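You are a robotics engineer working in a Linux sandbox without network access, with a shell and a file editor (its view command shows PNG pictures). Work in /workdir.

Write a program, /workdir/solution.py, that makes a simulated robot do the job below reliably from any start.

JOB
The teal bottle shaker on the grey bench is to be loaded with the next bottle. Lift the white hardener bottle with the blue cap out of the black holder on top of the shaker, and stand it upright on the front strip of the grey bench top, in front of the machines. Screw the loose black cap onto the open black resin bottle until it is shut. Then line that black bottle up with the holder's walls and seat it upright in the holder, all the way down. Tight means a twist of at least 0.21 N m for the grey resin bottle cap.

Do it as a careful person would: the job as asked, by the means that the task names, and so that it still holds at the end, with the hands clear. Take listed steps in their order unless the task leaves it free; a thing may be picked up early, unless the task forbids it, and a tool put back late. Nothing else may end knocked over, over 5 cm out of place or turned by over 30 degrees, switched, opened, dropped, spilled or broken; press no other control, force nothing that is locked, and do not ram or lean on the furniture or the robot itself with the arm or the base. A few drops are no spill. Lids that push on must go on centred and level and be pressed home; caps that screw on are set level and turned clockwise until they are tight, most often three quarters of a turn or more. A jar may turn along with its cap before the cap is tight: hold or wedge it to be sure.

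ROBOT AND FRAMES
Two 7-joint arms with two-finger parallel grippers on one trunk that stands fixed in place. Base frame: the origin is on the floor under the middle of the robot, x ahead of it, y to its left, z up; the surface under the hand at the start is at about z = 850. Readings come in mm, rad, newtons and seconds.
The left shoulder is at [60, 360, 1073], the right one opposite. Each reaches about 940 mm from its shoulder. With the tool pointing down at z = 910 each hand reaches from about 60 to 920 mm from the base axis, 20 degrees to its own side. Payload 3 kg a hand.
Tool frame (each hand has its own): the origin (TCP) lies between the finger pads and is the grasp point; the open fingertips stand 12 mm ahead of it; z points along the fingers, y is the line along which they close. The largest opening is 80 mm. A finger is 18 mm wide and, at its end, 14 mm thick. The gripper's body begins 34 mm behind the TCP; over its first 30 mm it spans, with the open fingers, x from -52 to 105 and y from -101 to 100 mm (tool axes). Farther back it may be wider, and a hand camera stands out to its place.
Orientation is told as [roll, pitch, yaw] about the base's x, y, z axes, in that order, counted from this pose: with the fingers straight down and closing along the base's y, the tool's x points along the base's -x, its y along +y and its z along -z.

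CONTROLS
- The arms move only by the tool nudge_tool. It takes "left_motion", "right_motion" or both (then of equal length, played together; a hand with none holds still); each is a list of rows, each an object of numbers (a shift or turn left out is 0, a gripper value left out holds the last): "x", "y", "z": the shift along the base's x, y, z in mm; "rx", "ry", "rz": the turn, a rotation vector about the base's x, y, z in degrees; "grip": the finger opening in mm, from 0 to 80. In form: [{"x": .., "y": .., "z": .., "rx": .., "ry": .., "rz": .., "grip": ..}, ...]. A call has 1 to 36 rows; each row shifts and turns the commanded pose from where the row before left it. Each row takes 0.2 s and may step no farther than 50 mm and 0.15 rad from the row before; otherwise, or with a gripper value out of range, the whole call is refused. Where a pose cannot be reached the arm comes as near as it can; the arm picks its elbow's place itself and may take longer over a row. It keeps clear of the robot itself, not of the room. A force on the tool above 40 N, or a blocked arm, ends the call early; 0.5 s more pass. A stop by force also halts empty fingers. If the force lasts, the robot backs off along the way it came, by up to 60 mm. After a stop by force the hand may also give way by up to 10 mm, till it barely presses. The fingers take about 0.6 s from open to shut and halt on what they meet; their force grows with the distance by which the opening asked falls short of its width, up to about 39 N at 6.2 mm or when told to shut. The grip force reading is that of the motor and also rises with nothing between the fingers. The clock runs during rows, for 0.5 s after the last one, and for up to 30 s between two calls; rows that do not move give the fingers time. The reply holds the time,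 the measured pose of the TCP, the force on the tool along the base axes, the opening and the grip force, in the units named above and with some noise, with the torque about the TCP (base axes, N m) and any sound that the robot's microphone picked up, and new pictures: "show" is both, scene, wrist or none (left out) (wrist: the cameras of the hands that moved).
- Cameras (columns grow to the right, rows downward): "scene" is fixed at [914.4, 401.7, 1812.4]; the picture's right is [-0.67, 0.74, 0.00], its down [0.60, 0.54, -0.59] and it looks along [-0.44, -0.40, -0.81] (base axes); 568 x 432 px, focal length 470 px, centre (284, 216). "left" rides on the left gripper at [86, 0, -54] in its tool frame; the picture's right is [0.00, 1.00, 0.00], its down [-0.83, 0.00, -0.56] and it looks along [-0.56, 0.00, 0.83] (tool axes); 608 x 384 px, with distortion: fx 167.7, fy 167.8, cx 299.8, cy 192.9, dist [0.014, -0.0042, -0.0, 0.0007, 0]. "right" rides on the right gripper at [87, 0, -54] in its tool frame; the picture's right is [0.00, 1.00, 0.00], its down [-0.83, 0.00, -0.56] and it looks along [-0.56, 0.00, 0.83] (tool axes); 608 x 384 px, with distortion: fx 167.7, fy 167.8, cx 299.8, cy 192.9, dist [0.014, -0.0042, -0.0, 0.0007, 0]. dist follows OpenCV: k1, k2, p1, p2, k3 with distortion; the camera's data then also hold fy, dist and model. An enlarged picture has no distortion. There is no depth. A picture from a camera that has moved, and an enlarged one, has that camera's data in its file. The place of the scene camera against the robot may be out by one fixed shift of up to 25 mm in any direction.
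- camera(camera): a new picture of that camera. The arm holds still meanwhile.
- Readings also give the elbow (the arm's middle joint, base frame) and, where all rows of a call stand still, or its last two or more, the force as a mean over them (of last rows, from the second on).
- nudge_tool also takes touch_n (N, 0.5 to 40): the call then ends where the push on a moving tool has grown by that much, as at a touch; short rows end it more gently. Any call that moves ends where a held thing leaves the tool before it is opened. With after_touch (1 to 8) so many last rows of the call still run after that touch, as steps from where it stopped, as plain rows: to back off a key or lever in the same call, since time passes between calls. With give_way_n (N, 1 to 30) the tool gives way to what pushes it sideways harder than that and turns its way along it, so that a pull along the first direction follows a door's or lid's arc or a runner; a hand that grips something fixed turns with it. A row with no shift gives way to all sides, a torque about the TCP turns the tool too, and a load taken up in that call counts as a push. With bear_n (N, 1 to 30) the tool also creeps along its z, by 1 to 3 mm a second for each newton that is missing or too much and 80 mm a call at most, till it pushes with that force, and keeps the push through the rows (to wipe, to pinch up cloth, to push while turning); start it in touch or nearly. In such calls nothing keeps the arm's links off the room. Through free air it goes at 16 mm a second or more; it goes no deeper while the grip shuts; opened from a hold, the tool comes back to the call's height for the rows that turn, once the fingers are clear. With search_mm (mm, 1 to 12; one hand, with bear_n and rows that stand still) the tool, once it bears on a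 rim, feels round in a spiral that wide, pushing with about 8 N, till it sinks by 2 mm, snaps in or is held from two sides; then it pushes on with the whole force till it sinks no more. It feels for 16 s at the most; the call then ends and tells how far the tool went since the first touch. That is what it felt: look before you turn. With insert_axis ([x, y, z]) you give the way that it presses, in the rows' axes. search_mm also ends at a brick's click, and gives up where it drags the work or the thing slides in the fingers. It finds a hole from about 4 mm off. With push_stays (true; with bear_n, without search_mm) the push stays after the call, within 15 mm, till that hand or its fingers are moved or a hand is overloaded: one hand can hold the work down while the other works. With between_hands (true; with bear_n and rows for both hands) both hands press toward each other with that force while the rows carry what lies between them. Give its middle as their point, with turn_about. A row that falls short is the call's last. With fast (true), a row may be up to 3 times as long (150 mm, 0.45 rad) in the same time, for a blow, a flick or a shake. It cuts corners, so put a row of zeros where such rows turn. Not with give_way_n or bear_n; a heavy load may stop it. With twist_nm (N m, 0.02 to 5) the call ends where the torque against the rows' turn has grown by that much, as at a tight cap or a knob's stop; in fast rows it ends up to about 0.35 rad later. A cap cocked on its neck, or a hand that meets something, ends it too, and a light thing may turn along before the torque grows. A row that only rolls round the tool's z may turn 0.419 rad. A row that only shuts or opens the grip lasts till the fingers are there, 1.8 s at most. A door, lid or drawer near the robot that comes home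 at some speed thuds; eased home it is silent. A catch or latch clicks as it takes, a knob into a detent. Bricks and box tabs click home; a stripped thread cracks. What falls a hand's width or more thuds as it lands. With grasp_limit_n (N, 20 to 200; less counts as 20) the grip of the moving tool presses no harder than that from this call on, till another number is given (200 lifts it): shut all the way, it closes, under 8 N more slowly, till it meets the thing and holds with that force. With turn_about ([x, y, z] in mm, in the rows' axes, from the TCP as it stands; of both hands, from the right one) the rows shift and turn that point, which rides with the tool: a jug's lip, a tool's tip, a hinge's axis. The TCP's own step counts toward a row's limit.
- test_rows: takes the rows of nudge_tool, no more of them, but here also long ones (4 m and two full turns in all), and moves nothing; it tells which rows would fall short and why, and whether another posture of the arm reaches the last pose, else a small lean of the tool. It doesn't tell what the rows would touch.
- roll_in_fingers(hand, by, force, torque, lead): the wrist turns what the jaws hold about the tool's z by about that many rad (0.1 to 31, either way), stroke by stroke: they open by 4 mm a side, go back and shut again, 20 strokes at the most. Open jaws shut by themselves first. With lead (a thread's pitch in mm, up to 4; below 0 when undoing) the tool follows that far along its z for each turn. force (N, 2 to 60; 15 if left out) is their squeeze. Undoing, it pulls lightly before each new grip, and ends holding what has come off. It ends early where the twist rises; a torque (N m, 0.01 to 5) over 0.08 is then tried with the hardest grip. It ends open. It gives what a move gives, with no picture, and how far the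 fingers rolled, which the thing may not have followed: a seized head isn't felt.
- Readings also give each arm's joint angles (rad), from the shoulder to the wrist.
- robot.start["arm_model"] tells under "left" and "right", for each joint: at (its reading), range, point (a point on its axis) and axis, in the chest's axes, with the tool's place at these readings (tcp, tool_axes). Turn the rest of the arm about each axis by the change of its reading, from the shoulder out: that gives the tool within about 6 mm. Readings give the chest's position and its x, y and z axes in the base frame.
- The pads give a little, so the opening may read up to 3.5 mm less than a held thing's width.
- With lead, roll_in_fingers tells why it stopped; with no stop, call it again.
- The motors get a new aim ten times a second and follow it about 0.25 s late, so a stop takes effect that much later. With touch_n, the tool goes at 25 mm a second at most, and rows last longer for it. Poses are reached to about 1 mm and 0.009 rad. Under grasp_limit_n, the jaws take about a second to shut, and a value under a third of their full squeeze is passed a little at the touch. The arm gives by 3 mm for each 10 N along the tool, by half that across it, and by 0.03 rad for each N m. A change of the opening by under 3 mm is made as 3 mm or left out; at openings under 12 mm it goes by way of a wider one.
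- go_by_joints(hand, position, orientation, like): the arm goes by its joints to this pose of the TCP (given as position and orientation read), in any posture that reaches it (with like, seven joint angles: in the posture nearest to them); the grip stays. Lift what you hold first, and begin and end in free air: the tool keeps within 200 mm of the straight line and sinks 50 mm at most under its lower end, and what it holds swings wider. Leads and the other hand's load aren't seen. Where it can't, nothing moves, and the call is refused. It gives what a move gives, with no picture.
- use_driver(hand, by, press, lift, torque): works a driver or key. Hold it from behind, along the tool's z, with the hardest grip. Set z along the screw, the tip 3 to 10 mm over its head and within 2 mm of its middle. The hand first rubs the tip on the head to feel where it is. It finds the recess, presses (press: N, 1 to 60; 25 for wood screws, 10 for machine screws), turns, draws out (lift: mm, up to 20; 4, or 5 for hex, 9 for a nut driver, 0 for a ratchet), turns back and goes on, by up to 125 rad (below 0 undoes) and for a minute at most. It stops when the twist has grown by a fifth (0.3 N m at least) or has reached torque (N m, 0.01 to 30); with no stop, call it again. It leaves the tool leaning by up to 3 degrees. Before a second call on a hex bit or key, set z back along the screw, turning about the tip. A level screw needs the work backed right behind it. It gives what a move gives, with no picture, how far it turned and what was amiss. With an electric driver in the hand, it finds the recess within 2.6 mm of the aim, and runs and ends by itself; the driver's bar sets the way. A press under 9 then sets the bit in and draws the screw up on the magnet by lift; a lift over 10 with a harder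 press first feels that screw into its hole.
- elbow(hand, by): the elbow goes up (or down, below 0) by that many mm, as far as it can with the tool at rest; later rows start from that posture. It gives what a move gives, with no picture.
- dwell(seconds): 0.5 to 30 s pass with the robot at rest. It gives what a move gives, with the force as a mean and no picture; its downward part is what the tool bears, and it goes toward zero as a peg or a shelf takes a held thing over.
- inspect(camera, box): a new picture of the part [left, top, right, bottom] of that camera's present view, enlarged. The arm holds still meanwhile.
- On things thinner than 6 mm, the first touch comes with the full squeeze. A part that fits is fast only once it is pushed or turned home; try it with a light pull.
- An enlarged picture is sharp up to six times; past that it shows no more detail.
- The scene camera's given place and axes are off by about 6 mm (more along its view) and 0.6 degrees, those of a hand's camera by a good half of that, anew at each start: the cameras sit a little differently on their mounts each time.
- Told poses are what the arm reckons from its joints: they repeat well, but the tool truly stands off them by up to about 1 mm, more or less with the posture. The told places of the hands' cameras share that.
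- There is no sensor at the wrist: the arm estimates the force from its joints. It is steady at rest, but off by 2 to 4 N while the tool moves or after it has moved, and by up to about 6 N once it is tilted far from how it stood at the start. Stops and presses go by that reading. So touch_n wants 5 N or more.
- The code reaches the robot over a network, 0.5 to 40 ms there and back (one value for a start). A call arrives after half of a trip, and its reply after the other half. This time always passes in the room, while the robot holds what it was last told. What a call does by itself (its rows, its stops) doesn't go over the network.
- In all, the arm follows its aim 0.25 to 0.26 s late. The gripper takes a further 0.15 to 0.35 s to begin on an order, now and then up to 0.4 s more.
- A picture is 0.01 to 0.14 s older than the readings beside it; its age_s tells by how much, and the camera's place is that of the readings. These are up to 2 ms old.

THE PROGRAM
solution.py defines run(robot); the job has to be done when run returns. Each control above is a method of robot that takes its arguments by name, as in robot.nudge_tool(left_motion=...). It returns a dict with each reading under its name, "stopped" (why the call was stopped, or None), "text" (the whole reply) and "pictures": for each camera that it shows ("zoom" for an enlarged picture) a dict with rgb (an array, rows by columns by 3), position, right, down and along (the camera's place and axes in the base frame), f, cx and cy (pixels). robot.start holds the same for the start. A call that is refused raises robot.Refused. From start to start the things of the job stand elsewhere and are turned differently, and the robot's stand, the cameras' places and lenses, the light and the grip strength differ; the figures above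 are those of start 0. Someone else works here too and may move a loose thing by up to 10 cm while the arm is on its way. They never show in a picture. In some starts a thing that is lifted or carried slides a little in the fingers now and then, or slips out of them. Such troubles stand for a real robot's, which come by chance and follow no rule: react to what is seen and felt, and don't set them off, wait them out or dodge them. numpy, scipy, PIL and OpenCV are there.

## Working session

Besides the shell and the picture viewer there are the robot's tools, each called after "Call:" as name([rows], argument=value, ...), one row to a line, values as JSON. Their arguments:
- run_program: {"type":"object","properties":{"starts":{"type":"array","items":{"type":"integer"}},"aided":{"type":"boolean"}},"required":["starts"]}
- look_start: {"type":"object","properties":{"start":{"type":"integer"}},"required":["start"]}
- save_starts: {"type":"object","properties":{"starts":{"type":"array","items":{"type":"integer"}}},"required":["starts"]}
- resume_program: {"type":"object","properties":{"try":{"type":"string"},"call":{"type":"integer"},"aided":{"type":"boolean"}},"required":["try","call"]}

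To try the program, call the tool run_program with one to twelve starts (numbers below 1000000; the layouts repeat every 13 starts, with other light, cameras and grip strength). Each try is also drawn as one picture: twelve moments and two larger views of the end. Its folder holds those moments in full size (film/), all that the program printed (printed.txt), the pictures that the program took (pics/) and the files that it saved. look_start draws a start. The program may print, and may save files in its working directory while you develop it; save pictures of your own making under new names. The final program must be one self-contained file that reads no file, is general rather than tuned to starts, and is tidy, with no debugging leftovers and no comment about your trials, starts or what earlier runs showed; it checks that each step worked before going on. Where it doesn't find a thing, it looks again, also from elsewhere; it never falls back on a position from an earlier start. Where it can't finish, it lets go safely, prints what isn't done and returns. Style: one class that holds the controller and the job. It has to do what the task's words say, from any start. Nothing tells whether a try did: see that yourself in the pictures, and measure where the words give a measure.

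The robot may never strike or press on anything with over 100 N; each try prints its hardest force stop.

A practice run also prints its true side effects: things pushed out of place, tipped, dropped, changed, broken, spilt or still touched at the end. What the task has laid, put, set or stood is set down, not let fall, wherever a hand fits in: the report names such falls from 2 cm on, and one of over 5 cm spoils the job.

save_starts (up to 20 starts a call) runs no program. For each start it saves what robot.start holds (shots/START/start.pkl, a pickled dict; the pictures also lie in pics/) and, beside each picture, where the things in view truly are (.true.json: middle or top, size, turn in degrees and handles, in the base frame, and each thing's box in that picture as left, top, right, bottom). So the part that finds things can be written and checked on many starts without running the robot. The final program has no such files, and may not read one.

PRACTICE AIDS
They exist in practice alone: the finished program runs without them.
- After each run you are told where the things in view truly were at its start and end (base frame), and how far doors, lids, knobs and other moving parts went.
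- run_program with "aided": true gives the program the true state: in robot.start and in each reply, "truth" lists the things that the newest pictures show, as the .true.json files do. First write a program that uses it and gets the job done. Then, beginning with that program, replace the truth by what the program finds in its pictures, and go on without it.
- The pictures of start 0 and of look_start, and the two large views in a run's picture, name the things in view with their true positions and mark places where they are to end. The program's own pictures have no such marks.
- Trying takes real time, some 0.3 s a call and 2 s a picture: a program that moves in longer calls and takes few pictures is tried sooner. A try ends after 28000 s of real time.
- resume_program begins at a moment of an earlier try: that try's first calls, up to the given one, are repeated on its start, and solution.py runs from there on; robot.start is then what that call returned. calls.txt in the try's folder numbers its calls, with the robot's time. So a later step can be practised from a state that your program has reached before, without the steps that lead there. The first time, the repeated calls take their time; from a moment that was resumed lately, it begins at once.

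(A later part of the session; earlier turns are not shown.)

View /workdir/v/scene0.png

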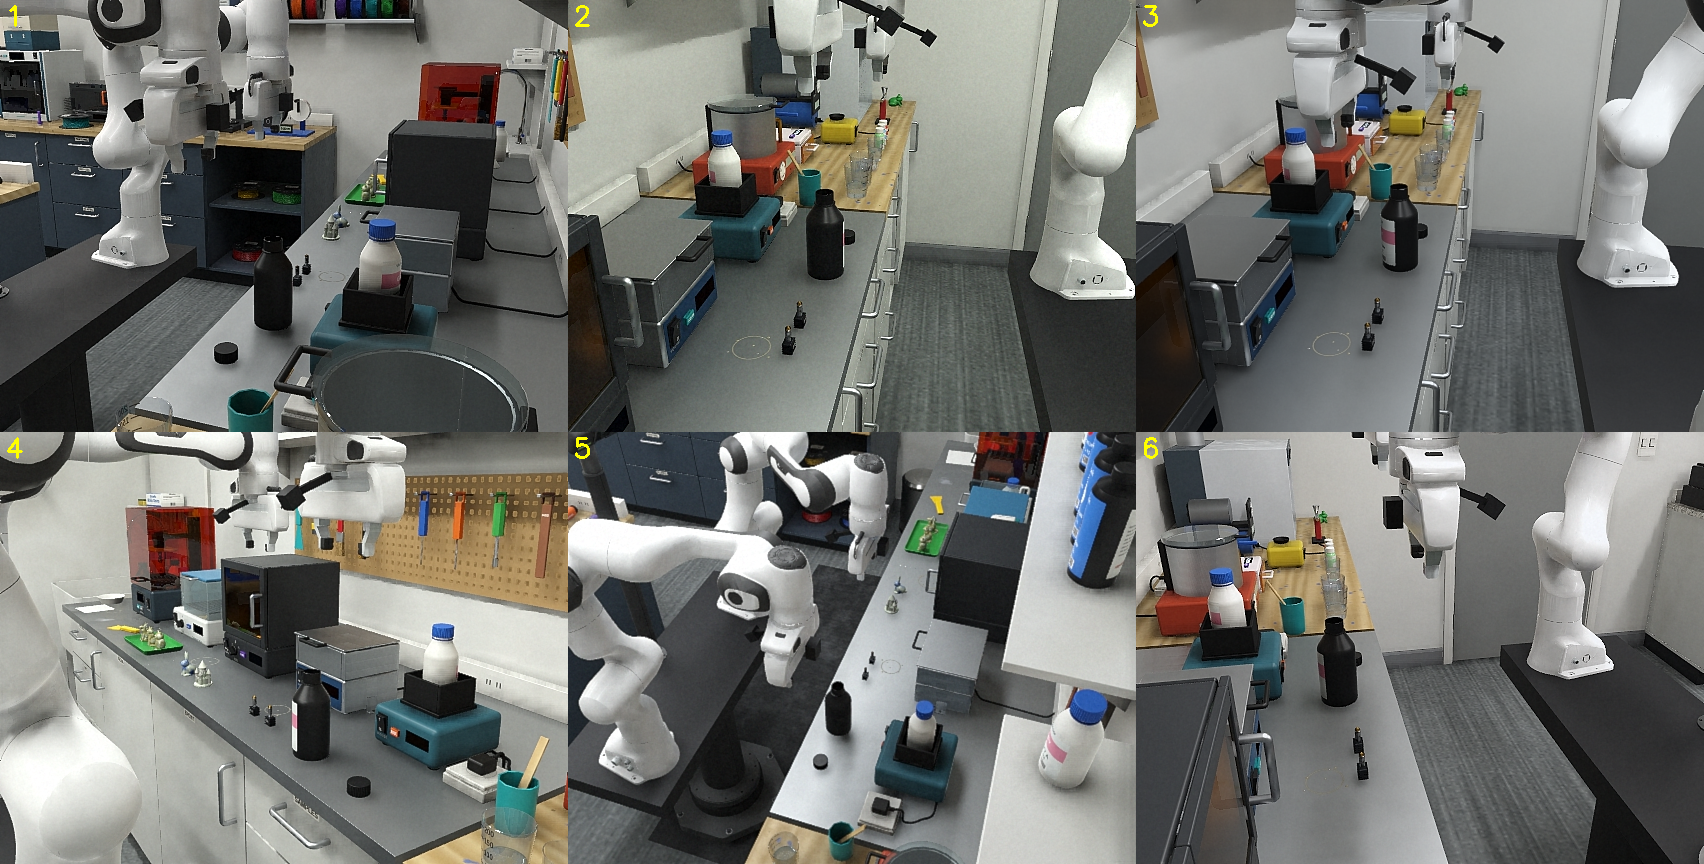

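View /workdir/v/scene1.png

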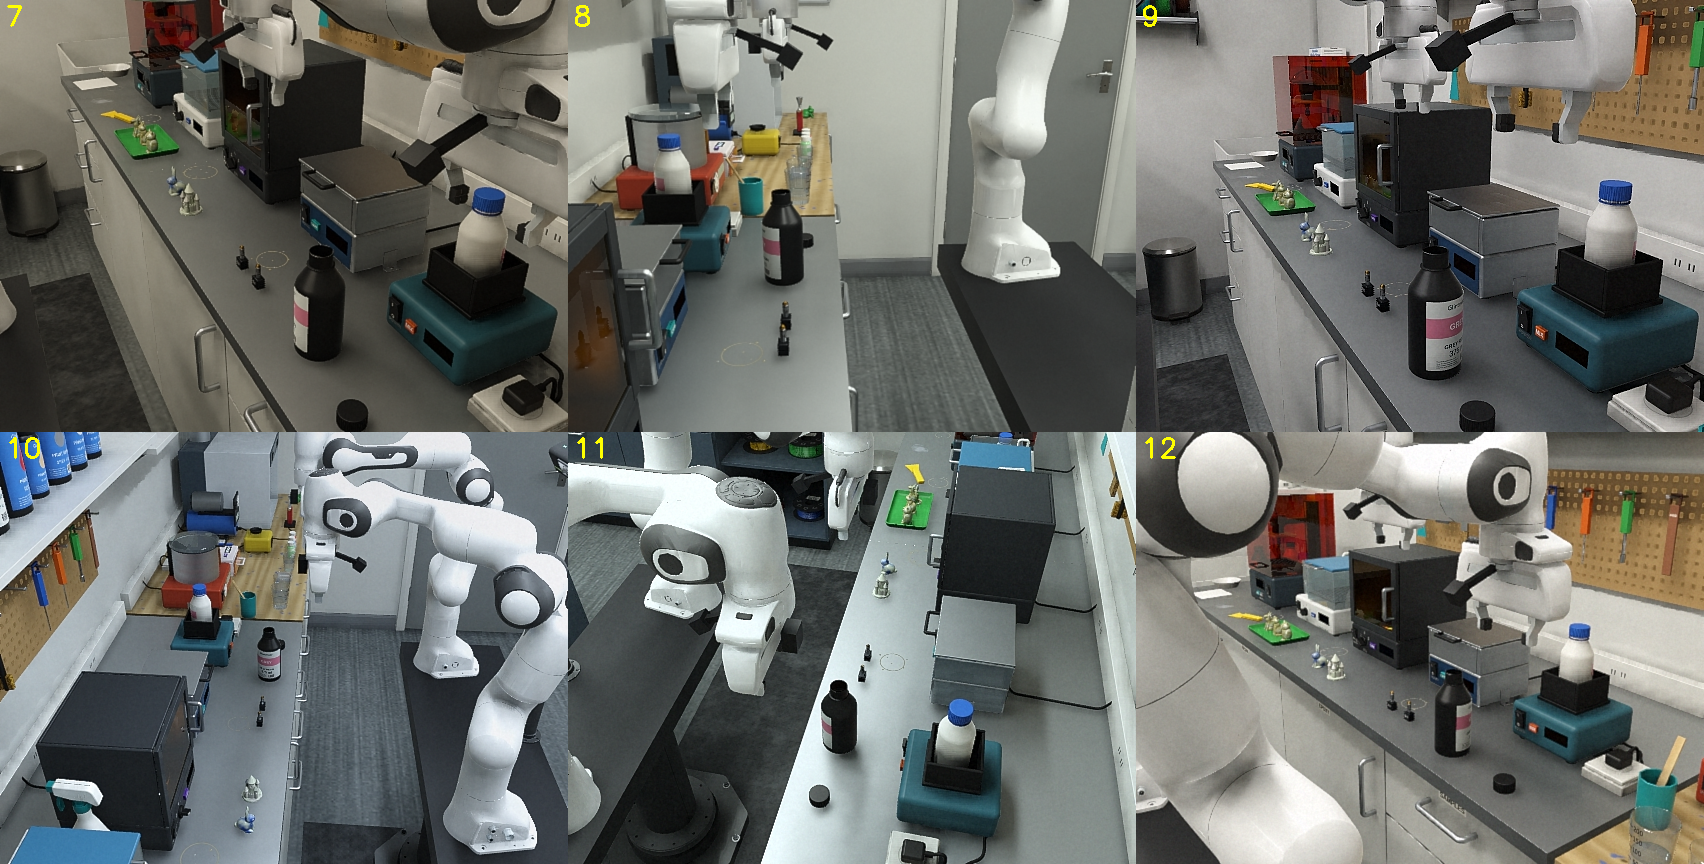

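View /workdir/v/right0.png

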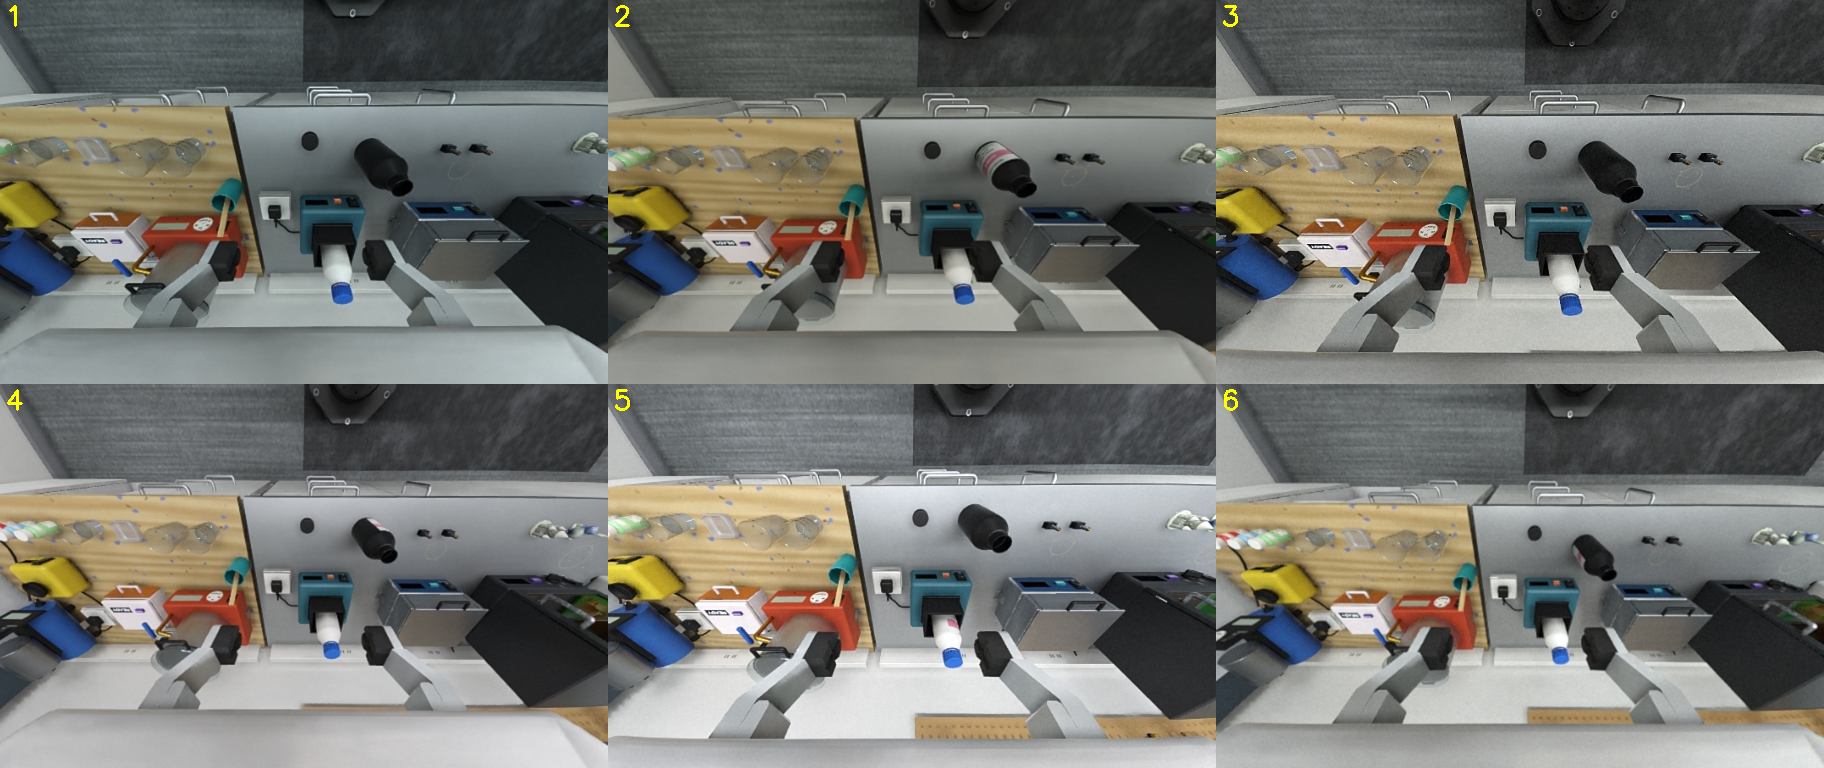

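```bash
cd /workdir; mkdir -p dev; cat > dev/base.py <<'E'
import pickle, numpy as np, cv2
from scipy.spatial.transform import Rotation as Rot
R0=np.diag([-1.,1.,-1.])
def tool_R(yaw=0,pitch=0,roll=0):
    return Rot.from_euler('xyz',[roll,pitch,yaw],degrees=True).as_matrix()@R0
class Dev:
    def __init__(s,robot):
        s.r=robot; s.st=dict(robot.start); s.n=0; s.truth={}
        s.take(robot.start)
    def take(s,rep):
        s.st.update(rep)
        for t in rep.get('truth',[]) or []:
            s.truth[t['name']]=t
        return rep
    def pose(s,h):
        return np.array(s.st[h+'_position'],float), Rot.from_euler('xyz',s.st[h+'_orientation']).as_matrix()@R0
    def rows(s,h,p=None,R=None,grip=None,step=40,rstep=0.13):
        p0,Rn=s.pose(h)
        d=np.zeros(3) if p is None else np.array(p,float)-p0
        rv=np.zeros(3) if R is None else Rot.from_matrix(R@Rn.T).as_rotvec()
        n=max(1,int(np.ceil(max(np.linalg.norm(d)/step,np.linalg.norm(rv)/rstep))))
        rows=[dict(zip(['x','y','z','rx','ry','rz'],map(float,np.r_[d/n,np.degrees(rv)/n]))) for _ in range(n)]
        if grip is not None: rows[0]['grip']=grip
        return rows
    def move(s,h,p=None,R=None,grip=None,step=40,**kw):
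        rows=s.rows(h,p,R,grip,step)
        while rows:
            rep=s.take(s.r.nudge_tool(**{h+'_motion':rows[:36]},**kw)); rows=rows[36:]
            if rep['stopped']: break
        s.log(h,f'move to {None if p is None else np.round(p,1)}')
        return rep
    def nudge(s,h,rows,**kw):
        rep=s.take(s.r.nudge_tool(**{h+'_motion':rows},**kw)); s.log(h,'nudge'); return rep
    def log(s,h,m=''):
        t=s.st
        print(f"t={t['time_s']} {h} {m} pos={t[h+'_position']} ori={t[h+'_orientation']} F={t[h+'_contact_force']} T={t[h+'_wrist_torque']} w={t[h+'_grip_width']} gf={t[h+'_grasp_force']} stop={t['stopped']}")
    def keep(s,rep,tag):
        s.n+=1
        pickle.dump({**{k:v for k,v in s.st.items() if k not in('pictures','arm_model')},**rep},open(f'p{s.n:03d}_{tag}.pkl','wb'))
        return rep
    def cam(s,c,tag=''):
        return s.keep(s.take(s.r.camera(camera=c)),c+tag)
    def zoom(s,c,box,tag=''):
        return s.keep(s.take(s.r.inspect(camera=c,box=[int(round(b)) for b in box])),'z'+c+tag)
def proj(pic,P):
    P=np.atleast_2d(np.array(P,float))-pic['position']
    z=P@pic['along']; x=P@pic['right']/z; y=P@pic['down']/z
    if 'dist' in pic:
        k1,k2,p1,p2,k3=pic['dist']; r2=x*x+y*y; k=1+r2*(k1+r2*(k2+r2*k3))
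        x,y=x*k+2*p1*x*y+p2*(r2+2*x*x), y*k+p1*(r2+2*y*y)+2*p2*x*y
    return np.c_[pic['cx']+pic['f']*x,pic['cy']+pic.get('fy',pic['f'])*y]
def boxof(pic,c,r,z0,z1,m=6):
    P=[[c[0]+a*r,c[1]+b*r,z] for a in(-1,1) for b in(-1,1) for z in(z0,z1)]
    u=proj(pic,P); H,W=pic['rgb'].shape[:2]
    return [max(0,u[:,0].min()-m),max(0,u[:,1].min()-m),min(W,u[:,0].max()+m),min(H,u[:,1].max()+m)]
E
cat > dev/e1.py <<'E'
def run(robot):
    d=Dev(robot)
    print(type(robot.start['truth']))
    T=d.truth
    B=np.array(T['grey resin bottle']['centre']); C=np.array(T['grey resin bottle cap']['centre']); Hh=np.array(T['hardener bottle']['centre'])
    sc=robot.start['pictures']['scene']
    r=d.zoom('scene',boxof(sc,B,40,850,1020),'bottle'); print(r['text']); print({k:(v if k!='rgb' else v.shape) for k,v in r['pictures']['zoom'].items()})
    d.zoom('scene',boxof(sc,Hh,60,920,1100),'holder')
    p=robot.start['pictures']['right']
    r=d.zoom('right',boxof(p,B,40,850,1020),'bottle'); print(r['text']); print({k:(v if k!='rgb' else v.shape) for k,v in r['pictures']['zoom'].items()})
    d.zoom('right',boxof(p,C,25,850,870),'cap')
    d.zoom('right',boxof(p,Hh,60,920,1100),'holder')
    r=d.move('right',[Hh[0],Hh[1],1170],tool_R()); print(r['text'])
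    p=d.cam('right','overH')['pictures']['right']
    d.zoom('right',boxof(p,Hh,60,920,1100),'overH')
    d.cam('scene')
    d.move('right',[C[0],C[1],1170],tool_R())
    d.move('right',[C[0],C[1]-20,930],tool_R())
    p=d.cam('right','overC')['pictures']['right']
    d.zoom('right',boxof(p,C,25,850,870),'overC')
    d.zoom('right',[200,200,400,330],'fingers')
    d.move('right',[C[0],C[1]-20,1120],tool_R())
    d.move('right',[C[0],C[1]-100,1200],tool_R(0,-60))
    d.cam('right','wall')
    d.move('right',[C[0],C[1]-100,1200],tool_R(0,0))
    for yaw in (0,-20,-40,-60):
      for pitch in (-90,-75):
        R=tool_R(yaw,pitch)@np.diag([-1,-1,1])
        p0,Rn=d.pose('left')
        rv=Rot.from_matrix(R@Rn.T).as_rotvec(degrees=True); dd=np.array([B[0],B[1],920])-p0
        try:
            r=robot.test_rows(left_motion=[dict(zip(['x','y','z','rx','ry','rz'],map(float,np.r_[dd,rv])))])
            print(yaw,pitch,r['text'], [k for k in r])
        except robot.Refused as e: print('refused',e)
E
cat dev/base.py dev/e1.py > solution.py
```

```text
(no output)
```

Call:
run_program(starts=[4], aided=true)

```text
start 4: the program ran to its end; ended at 14 s after 26 calls; force stops 0; side effects: none; picture: runs/002_start4/film.png
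truly, at the start (base frame, mm): hardener bottle middle [790.0, -190.0, 1020.0], turned 90.0 degrees; resin bench front edge top [560.0, 360.0, 850.0], turned -90.0 degrees; grey resin bottle middle [564.0, -86.0, 934.0], turned -156.0 degrees; bottle shaker holder well top [790.0, -190.0, 946.0], turned -90.0 degrees; ultrasonic cleaner lid middle [804.0, 130.0, 1005.0], turned to -0.0 degrees (shut 0.0, open 95.0); curing chamber door middle [712.0, 466.0, 1044.0], turned to 0.0 degrees (shut 0.0, open 110.0); ultrasonic cleaner power switch middle [724.0, 200.0, 902.0], turned to -7.0 degrees (shut -7.0, open 7.0); ultrasonic cleaner clean button middle [724.0, 155.0, 898.0], slid to -0.0 (shut 0.0, open 3.0); hardener bottle cap middle [790.0, -190.0, 1087.0], turned 90.0 degrees; sooty hot end middle [570.0, 150.0, 873.0], turned -90.0 degrees; sooty hot end middle [570.0, 80.0, 873.0], turned -90.0 degrees; washed resin castle middle [560.0, 410.0, 882.0], turned -90.0 degrees; grey resin bottle cap middle [550.0, -250.0, 860.0], turned 90.0 degrees; curing chamber cure button middle [705.0, 462.0, 896.0], slid to -0.0 (shut 0.0, open 3.0); bottle shaker mix button middle [695.0, -175.0, 898.0], slid to -0.0 (shut 0.0, open 3.0); bottle shaker holder middle [790.0, -190.0, 960.0], slid to -0.0 (shut -8.0, open 8.0)
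truly, at the end (base frame, mm): hardener bottle middle [790.0, -190.0, 1020.0], turned 90.0 degrees; resin bench front edge top [560.0, 360.0, 850.0], turned -90.0 degrees; grey resin bottle middle [564.0, -86.0, 934.0], turned -156.0 degrees; bottle shaker holder well top [790.0, -190.0, 946.0], turned -90.0 degrees; ultrasonic cleaner lid middle [804.0, 130.0, 1005.0], turned to -0.0 degrees (shut 0.0, open 95.0); hardener bottle cap middle [790.0, -190.0, 1087.0], turned 90.0 degrees; curing chamber door middle [712.0, 466.0, 1044.0], turned to 0.0 degrees (shut 0.0, open 110.0); stirring stick middle [696.0, -460.0, 920.0], turned 90.0 degrees; ultrasonic cleaner power switch middle [724.0, 200.0, 902.0], turned to -7.0 degrees (shut -7.0, open 7.0); ultrasonic cleaner clean button middle [724.0, 155.0, 898.0], slid to -0.0 (shut 0.0, open 3.0); grey resin bottle cap middle [550.0, -250.0, 860.0], turned 90.0 degrees; stirrer pot middle [680.0, -460.0, 890.0], turned 90.0 degrees; mixing cup middle [570.0, -530.0, 893.0], turned -110.0 degrees; bottle shaker plug middle [740.0, -345.0, 882.0], turned 90.0 degrees; sooty hot end middle [570.0, 150.0, 873.0], turned -90.0 degrees; bottle shaker holder middle [790.0, -190.0, 960.0], slid to -0.0 (shut -8.0, open 8.0)
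truly, parts that move: ultrasonic cleaner lid turns from 0 (shut) to 95 (open) degrees: -0 at the start, -0 to -0 on the way, -0 at the end; curing chamber door turns from 0 (shut) to 110 (open) degrees: 0 at the start, 0 to 0 on the way, 0 at the end; ultrasonic cleaner power switch turns from -7 (shut) to 7 (open) degrees: -7 at the start, -7 to -7 on the way, -7 at the end; ultrasonic cleaner clean button slides from 0 (shut) to 3 (open) mm: -0 at the start, -0 to -0 on the way, -0 at the end; curing chamber cure button slides from 0 (shut) to 3 (open) mm: -0 at the start, -0 to -0 on the way, -0 at the end; bottle shaker mix button slides from 0 (shut) to 3 (open) mm: -0 at the start, -0 to -0 on the way, -0 at the end; bottle shaker holder slides from -8 (shut) to 8 (open) mm: -0 at the start, -0 to -0 on the way, -0 at the end; bottle shaker power switch turns from -7 (shut) to 7 (open) degrees: -7 at the start, -7 to -7 on the way, -7 at the end
t_orientation: [0.0, -0.003, 0.0]
right_contact_force: [-0.1, -0.6, -1.1]
right_wrist_torque: [0.04, 0.02, -0.02]
right_grip_width: 80.0
right_grasp_force: 0.0
right_joint angles: [0.192, 0.829, 0.105, 0.553, -0.079, 1.759, 0.248]
right_elbow: [342.1, -296.0, 1225.9]
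right hand out of reach, approached as far as the arm can: row 9 (row 9: the arm is stretched; short by 11.0 mm and 0.0 rad)
right joints allow a turn about the tool's z of: [1.92, -3.84]
chest position: [0.1, 0.0, 1072.9]
chest axes: [[1.0, 0.0001, -0.0001], [-0.0001, 1.0, 0.0], [0.0001, 0.0, 1.0]]
t=5.3 right move to [ 550. -250. 1170.] pos=[548.7, -250.8, 1169.6] ori=[0.0, 0.0, 0.0] F=[-0.5, 0.6, 0.7] T=[-0.02, 0.0, 0.01] w=80.0 gf=0.0 stop=None
t=7.2 right move to [ 550. -270.  930.] pos=[550.8, -269.6, 931.4] ori=[0.0, 0.002, 0.0] F=[-1.2, -0.7, 0.2] T=[0.09, -0.04, 0.03] w=80.0 gf=0.0 stop=None
t=8.9 right move to [ 550. -270. 1120.] pos=[550.5, -270.0, 1119.9] ori=[0.0, 0.002, 0.0] F=[0.5, -0.9, -1.5] T=[0.11, 0.04, 0.07] w=80.0 gf=0.1 stop=None
t=11.2 right move to [ 550. -350. 1200.] pos=[548.9, -349.6, 1199.3] ori=[-0.002, -1.045, 0.001] F=[0.5, 1.6, 0.1] T=[0.09, -0.05, -0.22] w=80.0 gf=0.0 stop=None
t=13.6 right move to [ 550. -350. 1200.] pos=[549.7, -350.9, 1200.0] ori=[0.007, -0.003, 0.004] F=[-0.3, 0.3, 0.0] T=[-0.02, 0.02, -0.01] w=80.0 gf=0.1 stop=None
0 -90 every row is in reach ['stopped', 'text', 'every row is in reach', 'truth', 'pictures']
0 -75 every row is in reach ['stopped', 'text', 'every row is in reach', 'truth', 'pictures']
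-20 -90 left hand would fall short: row 1 (row 1: joint 5 at its end (1 is at the shoulder); short by 101.0 mm and 0.663 rad; another posture of the arm reaches the last pose) ['stopped', 'text', 'left hand would fall short', 'truth', 'pictures']
-20 -75 every row is in reach ['stopped', 'text', 'every row is in reach', 'truth', 'pictures']
-40 -90 every row is in reach ['stopped', 'text', 'every row is in reach', 'truth', 'pictures']
-40 -75 left hand would fall short: row 1 (row 1: joint 5 at its end (1 is at the shoulder); short by 39.0 mm and 0.227 rad; no clear posture reaches the last pose from here; it does with the tool turned by [0.052, -0.035, 0.244] rad about the base axes) ['stopped', 'text', 'left hand would fall short', 'truth', 'pictures']
-60 -90 every row is in reach ['stopped', 'text', 'every row is in reach', 'truth', 'pictures']
-60 -75 every row is in reach ['stopped', 'text', 'every row is in reach', 'truth', 'pictures']
```

```bash
cd /workdir; ls runs/002_start4 runs/002_start4/*/; head -c 5000 runs/002_start4/printed.txt; cat runs/002_start4/calls.txt | cut -c1-200
cat > dev/sheet.py <<'E'
import sys,pickle,glob,cv2,numpy as np
def sheet(ims,out,W=1800,h=420):
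    rows=[];cur=[];w=0
    for im in ims:
        im=cv2.resize(im,(max(1,int(im.shape[1]*h/im.shape[0])),h),interpolation=cv2.INTER_AREA if im.shape[0]>h else cv2.INTER_CUBIC)[:,:W]
        if w+im.shape[1]>W and cur: rows.append(cur);cur=[];w=0
        cur.append(im);w+=im.shape[1]
    rows.append(cur)
    R=[np.hstack(r) for r in rows]; M=max(r.shape[1] for r in R)
    cv2.imwrite(out,np.vstack([np.pad(r,((0,0),(0,M-r.shape[1]),(0,0))) for r in R]))
if __name__=='__main__':
    ims=[]
    for f in sys.argv[3:]:
        if f.endswith('.pkl'):
            for c,p in pickle.load(open(f,'rb'))['pictures'].items():
                im=p['rgb'][:,:,::-1].copy(); cv2.putText(im,f.split('/')[-1][:-4],(3,18),0,0.6,(0,255,255),1); ims.append(im)
        else: ims.append(cv2.imread(f))
    sheet(ims,sys.argv[1],h=int(sys.argv[2]))
E
python3 dev/sheet.py v/a.png 450 $(find runs/002_start4 -name 'p0*.pkl' | sort)
```

```text
runs/002_start4:
calls.txt
film
film.png
p001_zscenebottle.pkl
p002_zsceneholder.pkl
p003_zrightbottle.pkl
p004_zrightcap.pkl
p005_zrightholder.pkl
p006_rightoverH.pkl
p007_zrightoverH.pkl
p008_scene.pkl
p009_rightoverC.pkl
p010_zrightoverC.pkl
p011_zrightfingers.pkl
p012_rightwall.pkl
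pics
printed.txt
solution.py

runs/002_start4/film/:
00_0s.png
01_0s.png
02_3s.png
03_3s.png
04_3s.png
05_9s.png
06_9s.png
07_14s.png
08_14s.png
09_14s.png
10_14s.png
11_14s.png

runs/002_start4/pics/:
000_left.json
000_left.png
000_right.json
000_right.png
000_scene.json
000_scene.png
001_zoom.json
001_zoom.png
002_zoom.json
002_zoom.png
003_zoom.json
003_zoom.png
004_zoom.json
004_zoom.png
005_zoom.json
005_zoom.png
007_right.json
007_right.png
008_zoom.json
008_zoom.png
009_scene.json
009_scene.png
012_right.json
012_right.png
013_zoom.json
013_zoom.png
014_zoom.json
014_zoom.png
018_right.json
018_right.png
<class 'list'>
3.63 times; it has an f, cx and cy of its own
{'position': array([ -23.8, -937.2, 1367.8]), 'right': array([ 0.8498, -0.5271,  0.    ]), 'down': array([-0.14  , -0.2258, -0.9641]), 'along': array([ 0.5081,  0.8193, -0.2657]), 'f': 2154.4, 'cx': 182.4, 'cy': -65.3, 'age_s': 0.086, 'rgb': (432, 568, 3)}
5.43 times; it has an f, cx and cy of its own
{'position': array([ 408.7, -268.7, 1323.8]), 'right': array([-1.e-03,  1.e+00, -6.e-04]), 'down': array([0.8251, 0.0011, 0.565 ]), 'along': array([ 5.650e-01,  1.000e-04, -8.251e-01]), 'f': 910.5, 'cx': -147.3, 'cy': 378.0, 'age_s': 0.045, 'rgb': (384, 608, 3)}
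t=2.9 right move to [ 790. -190. 1170.] pos=[779.6, -191.7, 1172.6] ori=[0.0, -0.003, 0.0] F=[-0.1, -0.6, -1.1] T=[0.04, 0.02, -0.02] w=80.0 gf=0.0 stop=None
time_s: 2.9
left_position: [628.5, 220.9, 1223.7]
left_orientation: [0.0, -0.002, 0.0]
left_contact_force: [0.2, -1.3, 1.7]
left_wrist_torque: [0.3, 0.02, 0.13]
left_grip_width: 80.0
left_grasp_force: 0.0
left_joint angles: [0.147, 0.079, 0.098, 1.578, -0.007, 1.484, 0.244]
left_elbow: [164.0, 336.1, 1382.0]
right_position: [779.6, -191.7, 1172.6]
right_orientation: [0.0, -0.003, 0.0]
right_contact_force: [-0.1, -0.6, -1.1]
right_wrist_torque: [0.04, 0.02, -0.02]
right_grip_width: 80.0
right_grasp_force: 0.0
right_joint angles: [0.192, 0.829, 0.105, 0.553, -0.079, 1.759, 0.248]
right_elbow: [342.1, -296.0, 1225.9]
right hand out of reach, approached as far as the arm can: row 9 (row 9: the arm is stretched; short by 11.0 mm and 0.0 rad)
right joints allow a turn about the tool's z of: [1.92, -3.84]
chest position: [0.1, 0.0, 1072.9]
chest axes: [[1.0, 0.0001, -0.0001], [-0.0001, 1.0, 0.0], [0.0001, 0.0, 1.0]]
t=5.3 right move to [ 550. -250. 1170.] pos=[548.7, -250.8, 1169.6] ori=[0.0, 0.0, 0.0] F=[-0.5, 0.6, 0.7] T=[-0.02, 0.0, 0.01] w=80.0 gf=0.0 stop=None
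t=7.2 right move to [ 550. -270.  930.] pos=[550.8, -269.6, 931.4] ori=[0.0, 0.002, 0.0] F=[-1.2, -0.7, 0.2] T=[0.09, -0.04, 0.03] w=80.0 gf=0.0 stop=None
t=8.9 right move to [ 550. -270. 1120.] pos=[550.5, -270.0, 1119.9] ori=[0.0, 0.002, 0.0] F=[0.5, -0.9, -1.5] T=[0.11, 0.04, 0.07] w=80.0 gf=0.1 stop=None
t=11.2 right move to [ 550. -350. 1200.] pos=[548.9, -349.6, 1199.3] ori=[-0.002, -1.045, 0.001] F=[0.5, 1.6, 0.1] T=[0.09, -0.05, -0.22] w=80.0 gf=0.0 stop=None
t=13.6 right move to [ 550. -350. 1200.] pos=[549.7, -350.9, 1200.0] ori=[0.007, -0.003, 0.004] F=[-0.3, 0.3, 0.0] T=[-0.02, 0.02, -0.01] w=80.0 gf=0.1 stop=None
0 -90 every row is in reach ['stopped', 'text', 'every row is in reach', 'truth', 'pictures']
0 -75 every row is in reach ['stopped', 'text', 'every row is in reach', 'truth', 'pictures']
-20 -90 left hand would fall short: row 1 (row 1: joint 5 at its end (1 is at the shoulder); short by 101.0 mm and 0.663 rad; another posture of the arm reaches the last pose) ['stopped', 'text', 'left hand would fall short', 'truth', 'pictures']
-20 -75 every row is in reach ['stopped', 'text', 'every row is in reach', 'truth', 'pictures']
-40 -90 every row is in reach ['stopped', 'text', 'every row is in reach', 'truth', 'pictures']
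-40 -75 left hand would fall short: row 1 (row 1: joint 5 at its end (1 is at the shoulder); short by 39.0 mm and 0.227 rad; no clear posture reaches the last pose from here; it does with the tool turned by [0.052, -0.035, 0.244] rad about the base axes) ['stopped', 'text', 'left hand would fall short', 'truth', 'pictures']
-60 -90 every row is in reach ['stopped', 'text', 'every row is in reach', 'truth', 'pictures']
-60 -75 every row is in reach ['stopped', 'text', 'every row is in reach', 'truth', 'pictures']
1 0.1 s inspect
2 0.1 s inspect
3 0.2 s inspect
4 0.2 s inspect
5 0.3 s inspect
6 2.9 s nudge_tool
7 2.9 s camera
8 3.0 s inspect
9 3.0 s camera
10 5.3 s nudge_tool
11 7.2 s nudge_tool
12 7.3 s camera
13 7.3 s inspect
14 7.4 s inspect
15 8.9 s nudge_tool
16 11.2 s nudge_tool
17 11.3 s camera
18 13.6 s nudge_tool
19 13.7 s test_rows
20 13.7 s test_rows
21 13.8 s test_rows
22 13.8 s test_rows
23 13.8 s test_rows
24 13.9 s test_rows
25 13.9 s test_rows
26 14.0 s test_rows
```

View /workdir/v/a.png

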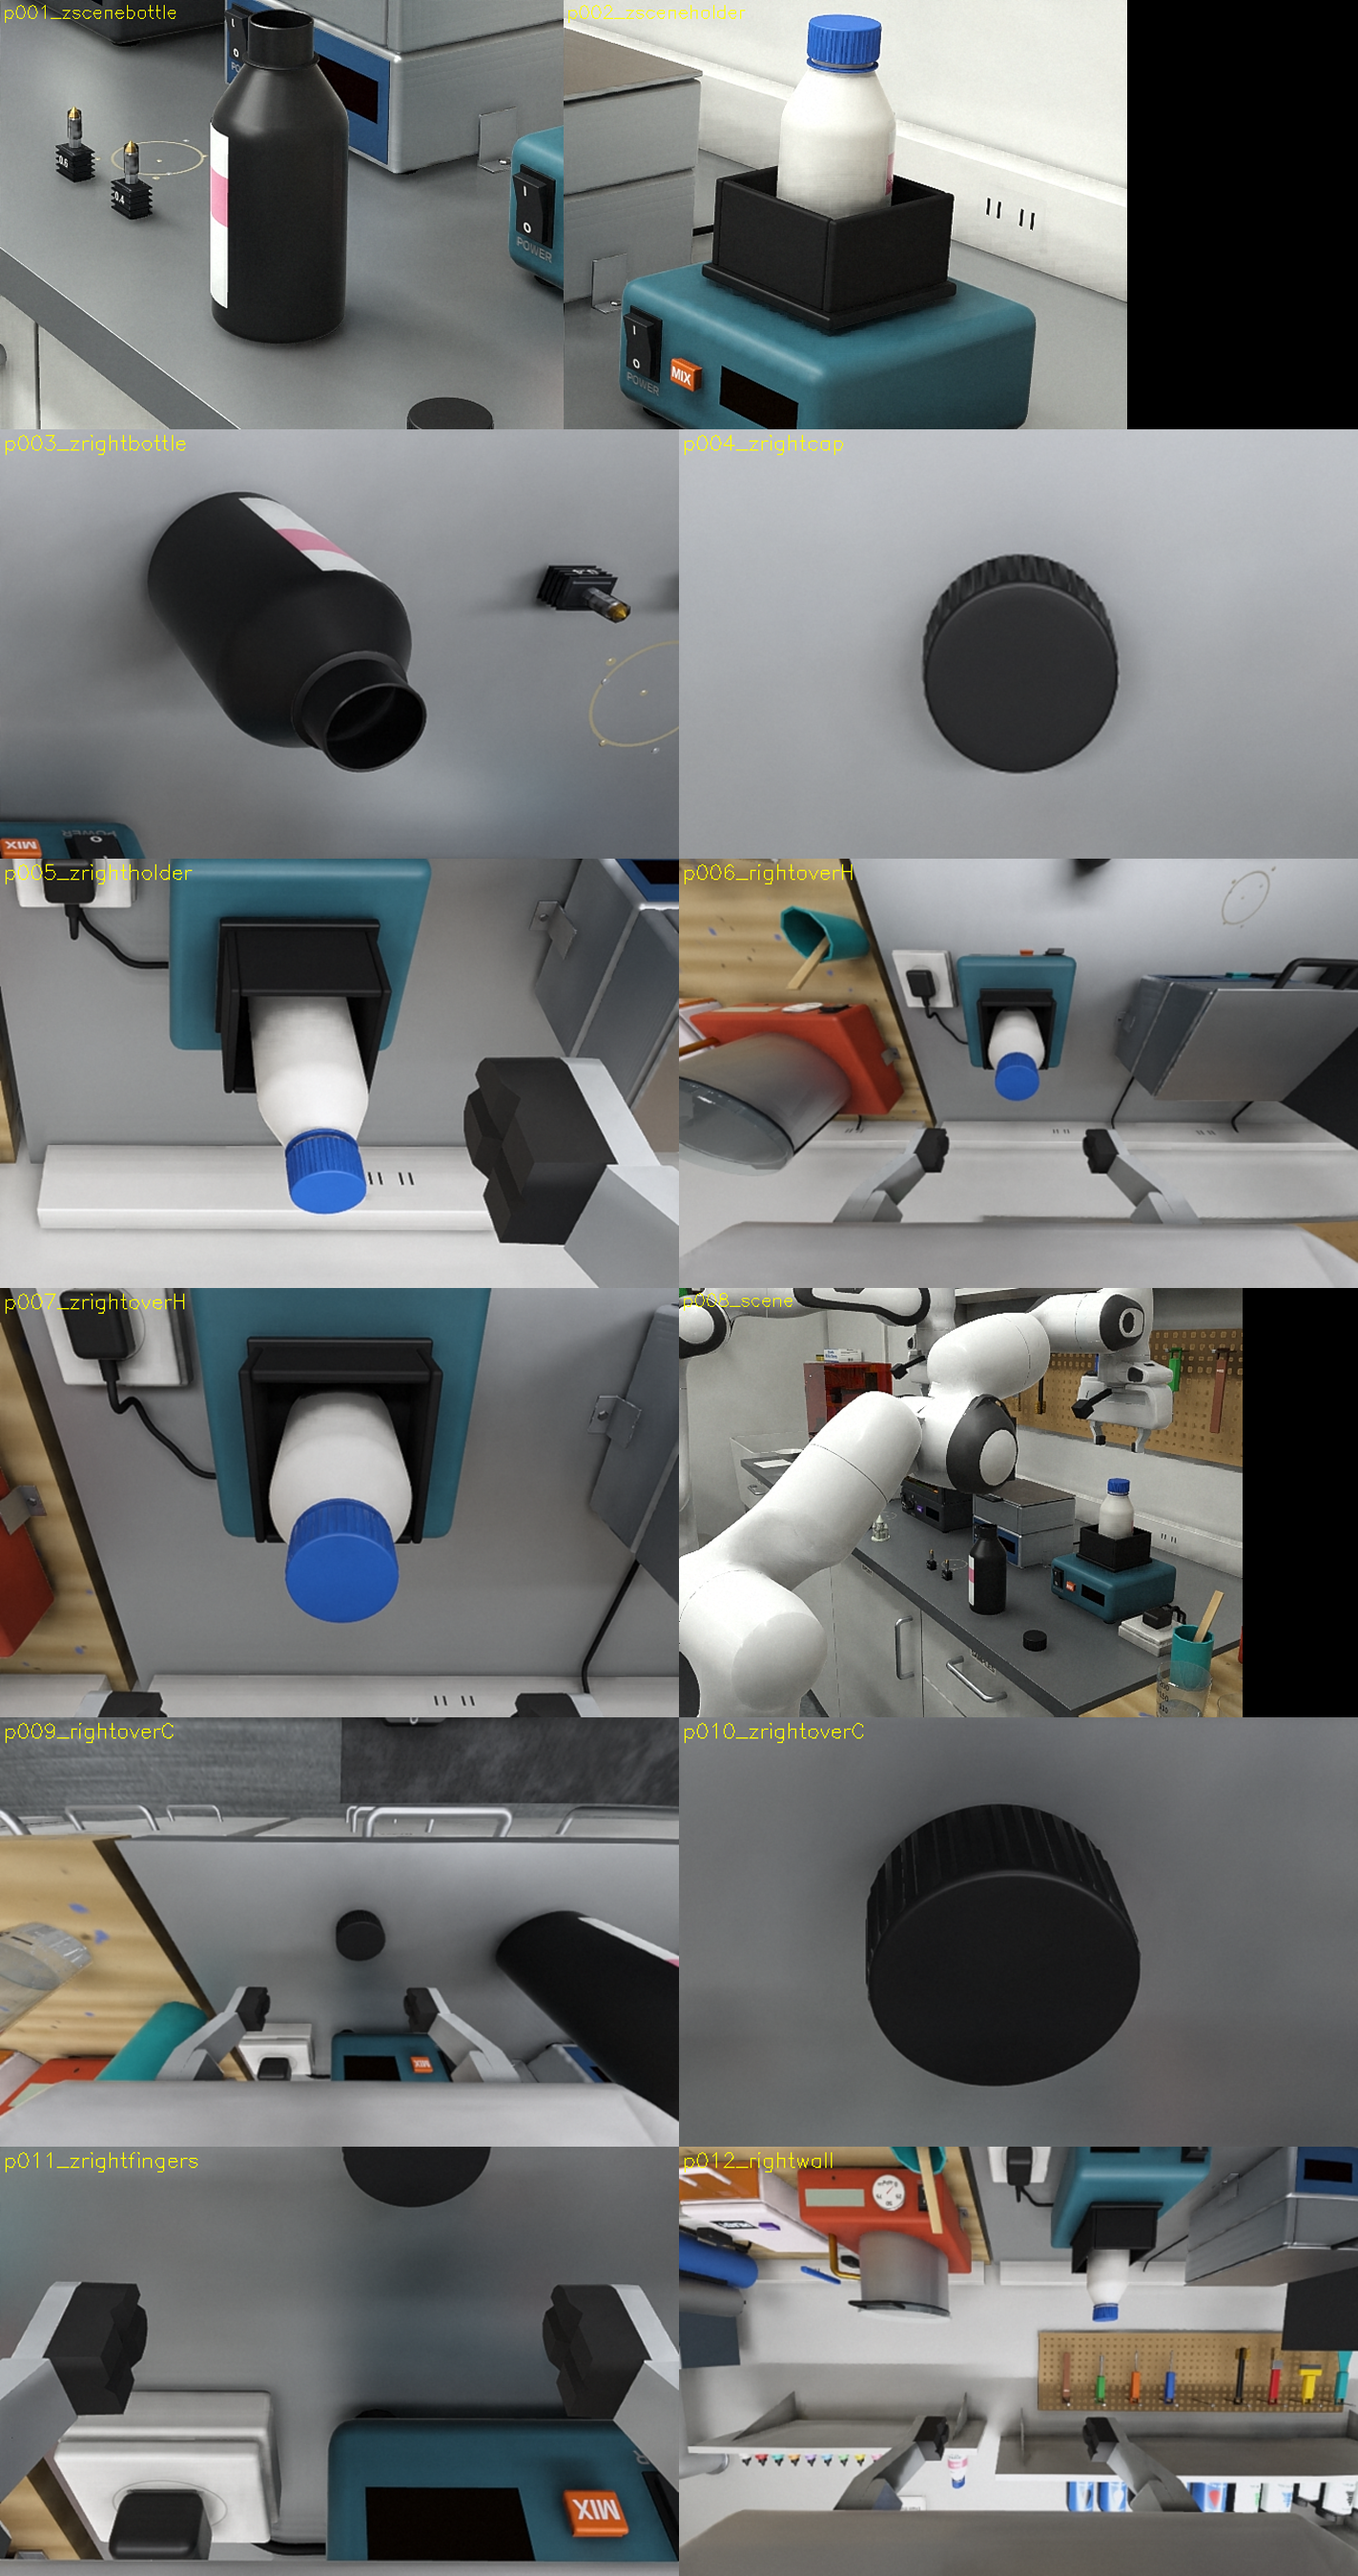

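```bash
cd /workdir; cat > dev/meas.py <<'E'
import sys; sys.path.insert(0,'dev')
from base import *
D='runs/002_start4/'
def L(n): return list(pickle.load(open(D+n,'rb'))['pictures'].values())[0]
def ray(p,u,v):
    d=p['along']+p['right']*(u-p['cx'])/p['f']+p['down']*(v-p['cy'])/p['f']; return d/np.linalg.norm(d)
a=L('p001_zscenebottle.pkl'); b=L('p002_zsceneholder.pkl')
im=np.hstack([a['rgb'][:,150:420],b['rgb'][:,100:440]])[:,:,::-1]
im=(255*(im/255.)**0.6).astype(np.uint8)
im=cv2.resize(im,None,fx=2.4,fy=2.4,interpolation=cv2.INTER_CUBIC)
cv2.imwrite('v/a.png',im)
for n in ['p001_zscenebottle.pkl','p002_zsceneholder.pkl']:
    p=L(n); print({k:v for k,v in p.items() if k!='rgb'})
print(proj(a,[[564,-86,850],[564,-86,1018]]), proj(b,[[790,-190,1097],[790,-190,946]]))
E
python3 dev/meas.py
```

```text
{'position': array([ -23.8, -937.2, 1367.8]), 'right': array([ 0.8498, -0.5271,  0.    ]), 'down': array([-0.14  , -0.2258, -0.9641]), 'along': array([ 0.5081,  0.8193, -0.2657]), 'f': 2154.4, 'cx': 182.4, 'cy': -65.3, 'age_s': 0.086}
{'position': array([ -23.8, -937.2, 1367.8]), 'right': array([ 0.8498, -0.5271,  0.    ]), 'down': array([-0.14  , -0.2258, -0.9641]), 'along': array([ 0.5081,  0.8193, -0.2657]), 'f': 1972.1, 'cx': -246.0, 'cy': 96.4, 'age_s': 0.07}
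[[279.02801055 361.76439911]
 [282.98877946  58.83958861]] [[288.9097177   57.64255293]
 [270.04700917 311.34748595]]
```

View /workdir/v/a.png

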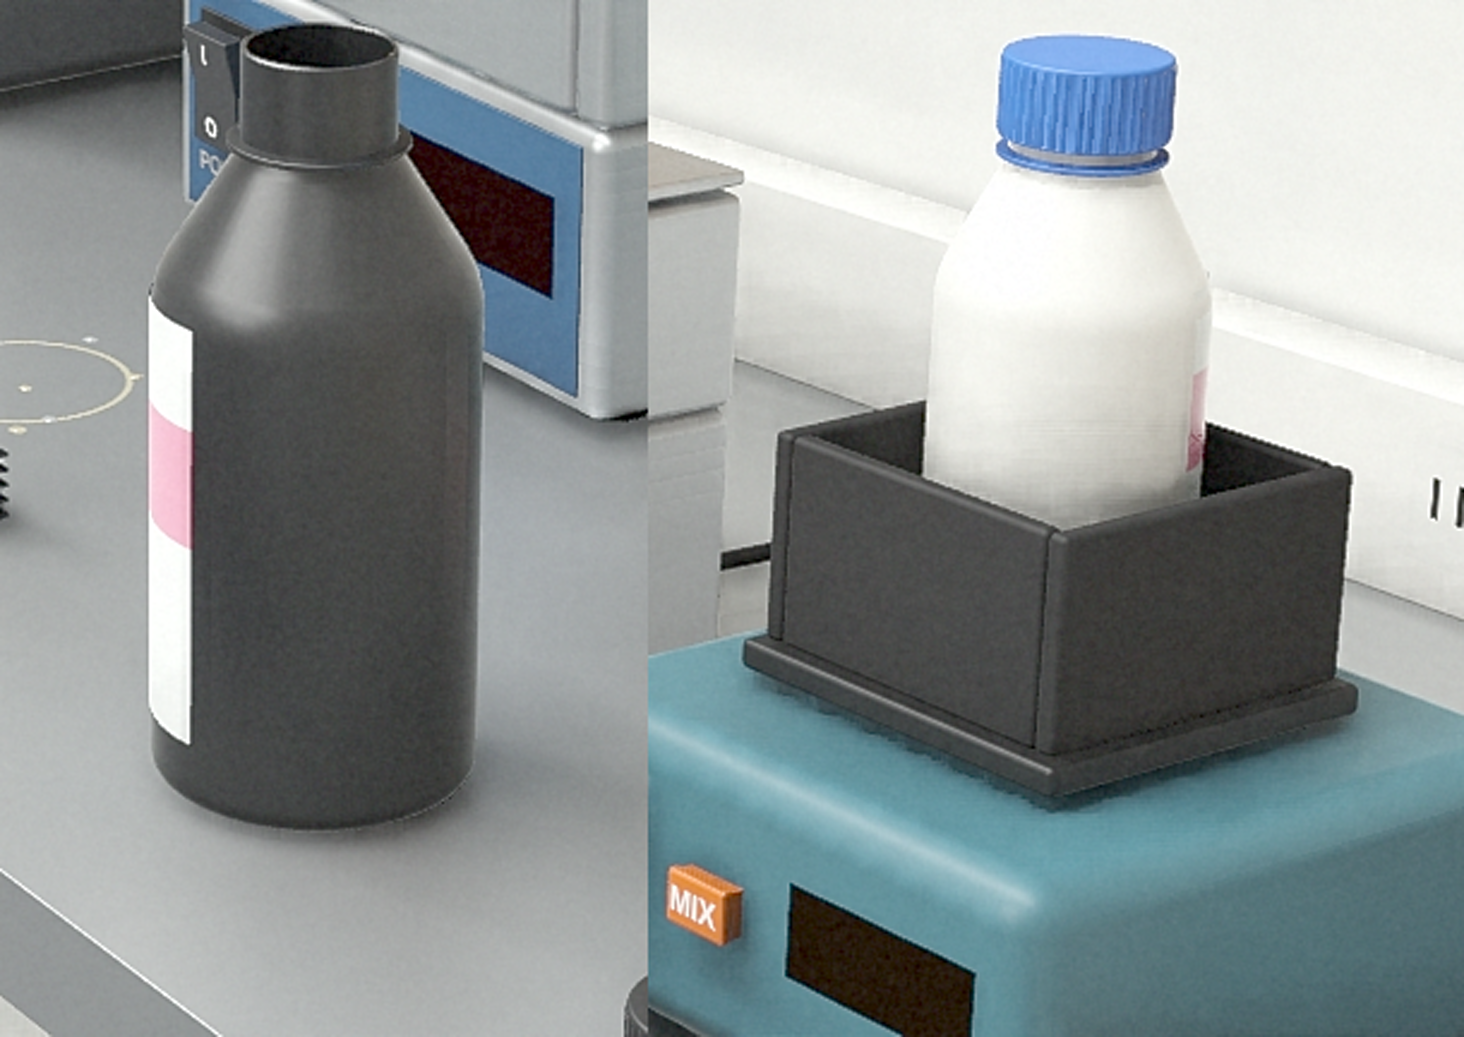

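```bash
cd /workdir; cat > dev/e2.py <<'E'
def run(robot):
    d=Dev(robot); T=d.truth
    g=lambda n: np.array(T[n].get('centre',T[n].get('top')),float)
    B=g('grey resin bottle'); C=g('grey resin bottle cap'); Hc=g('hardener bottle cap'); E=g('resin bench front edge')
    R=tool_R(0,-25)
    d.move('right',Hc+[-20,0,70],R)
    d.move('right',Hc+[0,0,1],R,step=15)
    d.nudge('right',[{'grip':0},{},{}])
    d.cam('right','held')
    d.move('right',Hc+[0,0,20],R,step=10)
    print(robot.dwell(seconds=1)['text'])
    d.move('right',Hc+[0,0,85],R,step=20)
    S=np.array([E[0],E[1]-90,0])
    d.move('right',[E[0]+60,Hc[1]+60,1185],R)
    d.move('right',[S[0],S[1],1180],tool_R(35,-25))
    d.move('right',[S[0],S[1],1010],None,step=25)
    d.nudge('right',[{'z':-3}]*10,touch_n=5)
    d.nudge('right',[{'grip':80},{},{}])
    d.move('right',[S[0],S[1],1120],None)
    d.cam('right','placed')
    d.move('right',[C[0],C[1],1120],tool_R(0,0))
    d.move('right',[C[0],C[1],1060],tool_R(90,0))
    d.move('right',[C[0],C[1],900],None)
    d.move('right',[C[0],C[1],865],None,step=10)
    d.nudge('right',[{'grip':0},{},{}])
    d.cam('right','cap')
    d.move('right',[C[0],C[1],1060],None)
    d.move('right',[B[0],B[1],1060],tool_R(90,0))
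    d.move('right',[B[0],B[1],1040],tool_R(90,0))
    d.cam('right','above')
    r=d.nudge('right',[{'z':-2}]*15,touch_n=5); print(r['text'])
    d.cam('right','on')
    print([t for t in d.st['truth'] if 'resin bottle' in t['name']])
    for i in range(8):
        r=d.nudge('right',[{'rz':-7.5}]*4,bear_n=10,twist_nm=0.35,show='wrist')
        print([t for t in d.st['truth'] if 'resin bottle' in t['name']], [l for l in r['text'].split('\n') if not l.startswith(('left_','right_','chest','time'))])
E
cat dev/base.py dev/e2.py > solution.py
cat > dev/out.sh <<'E'
#!/bin/bash
# print the output of the newest (or given) run
d=${1:-$(ls -d /workdir/runs/*/ | sort | tail -1)}
echo $d; cat $d/printed.txt
E
chmod +x dev/out.sh
```

```text
(no output)
```

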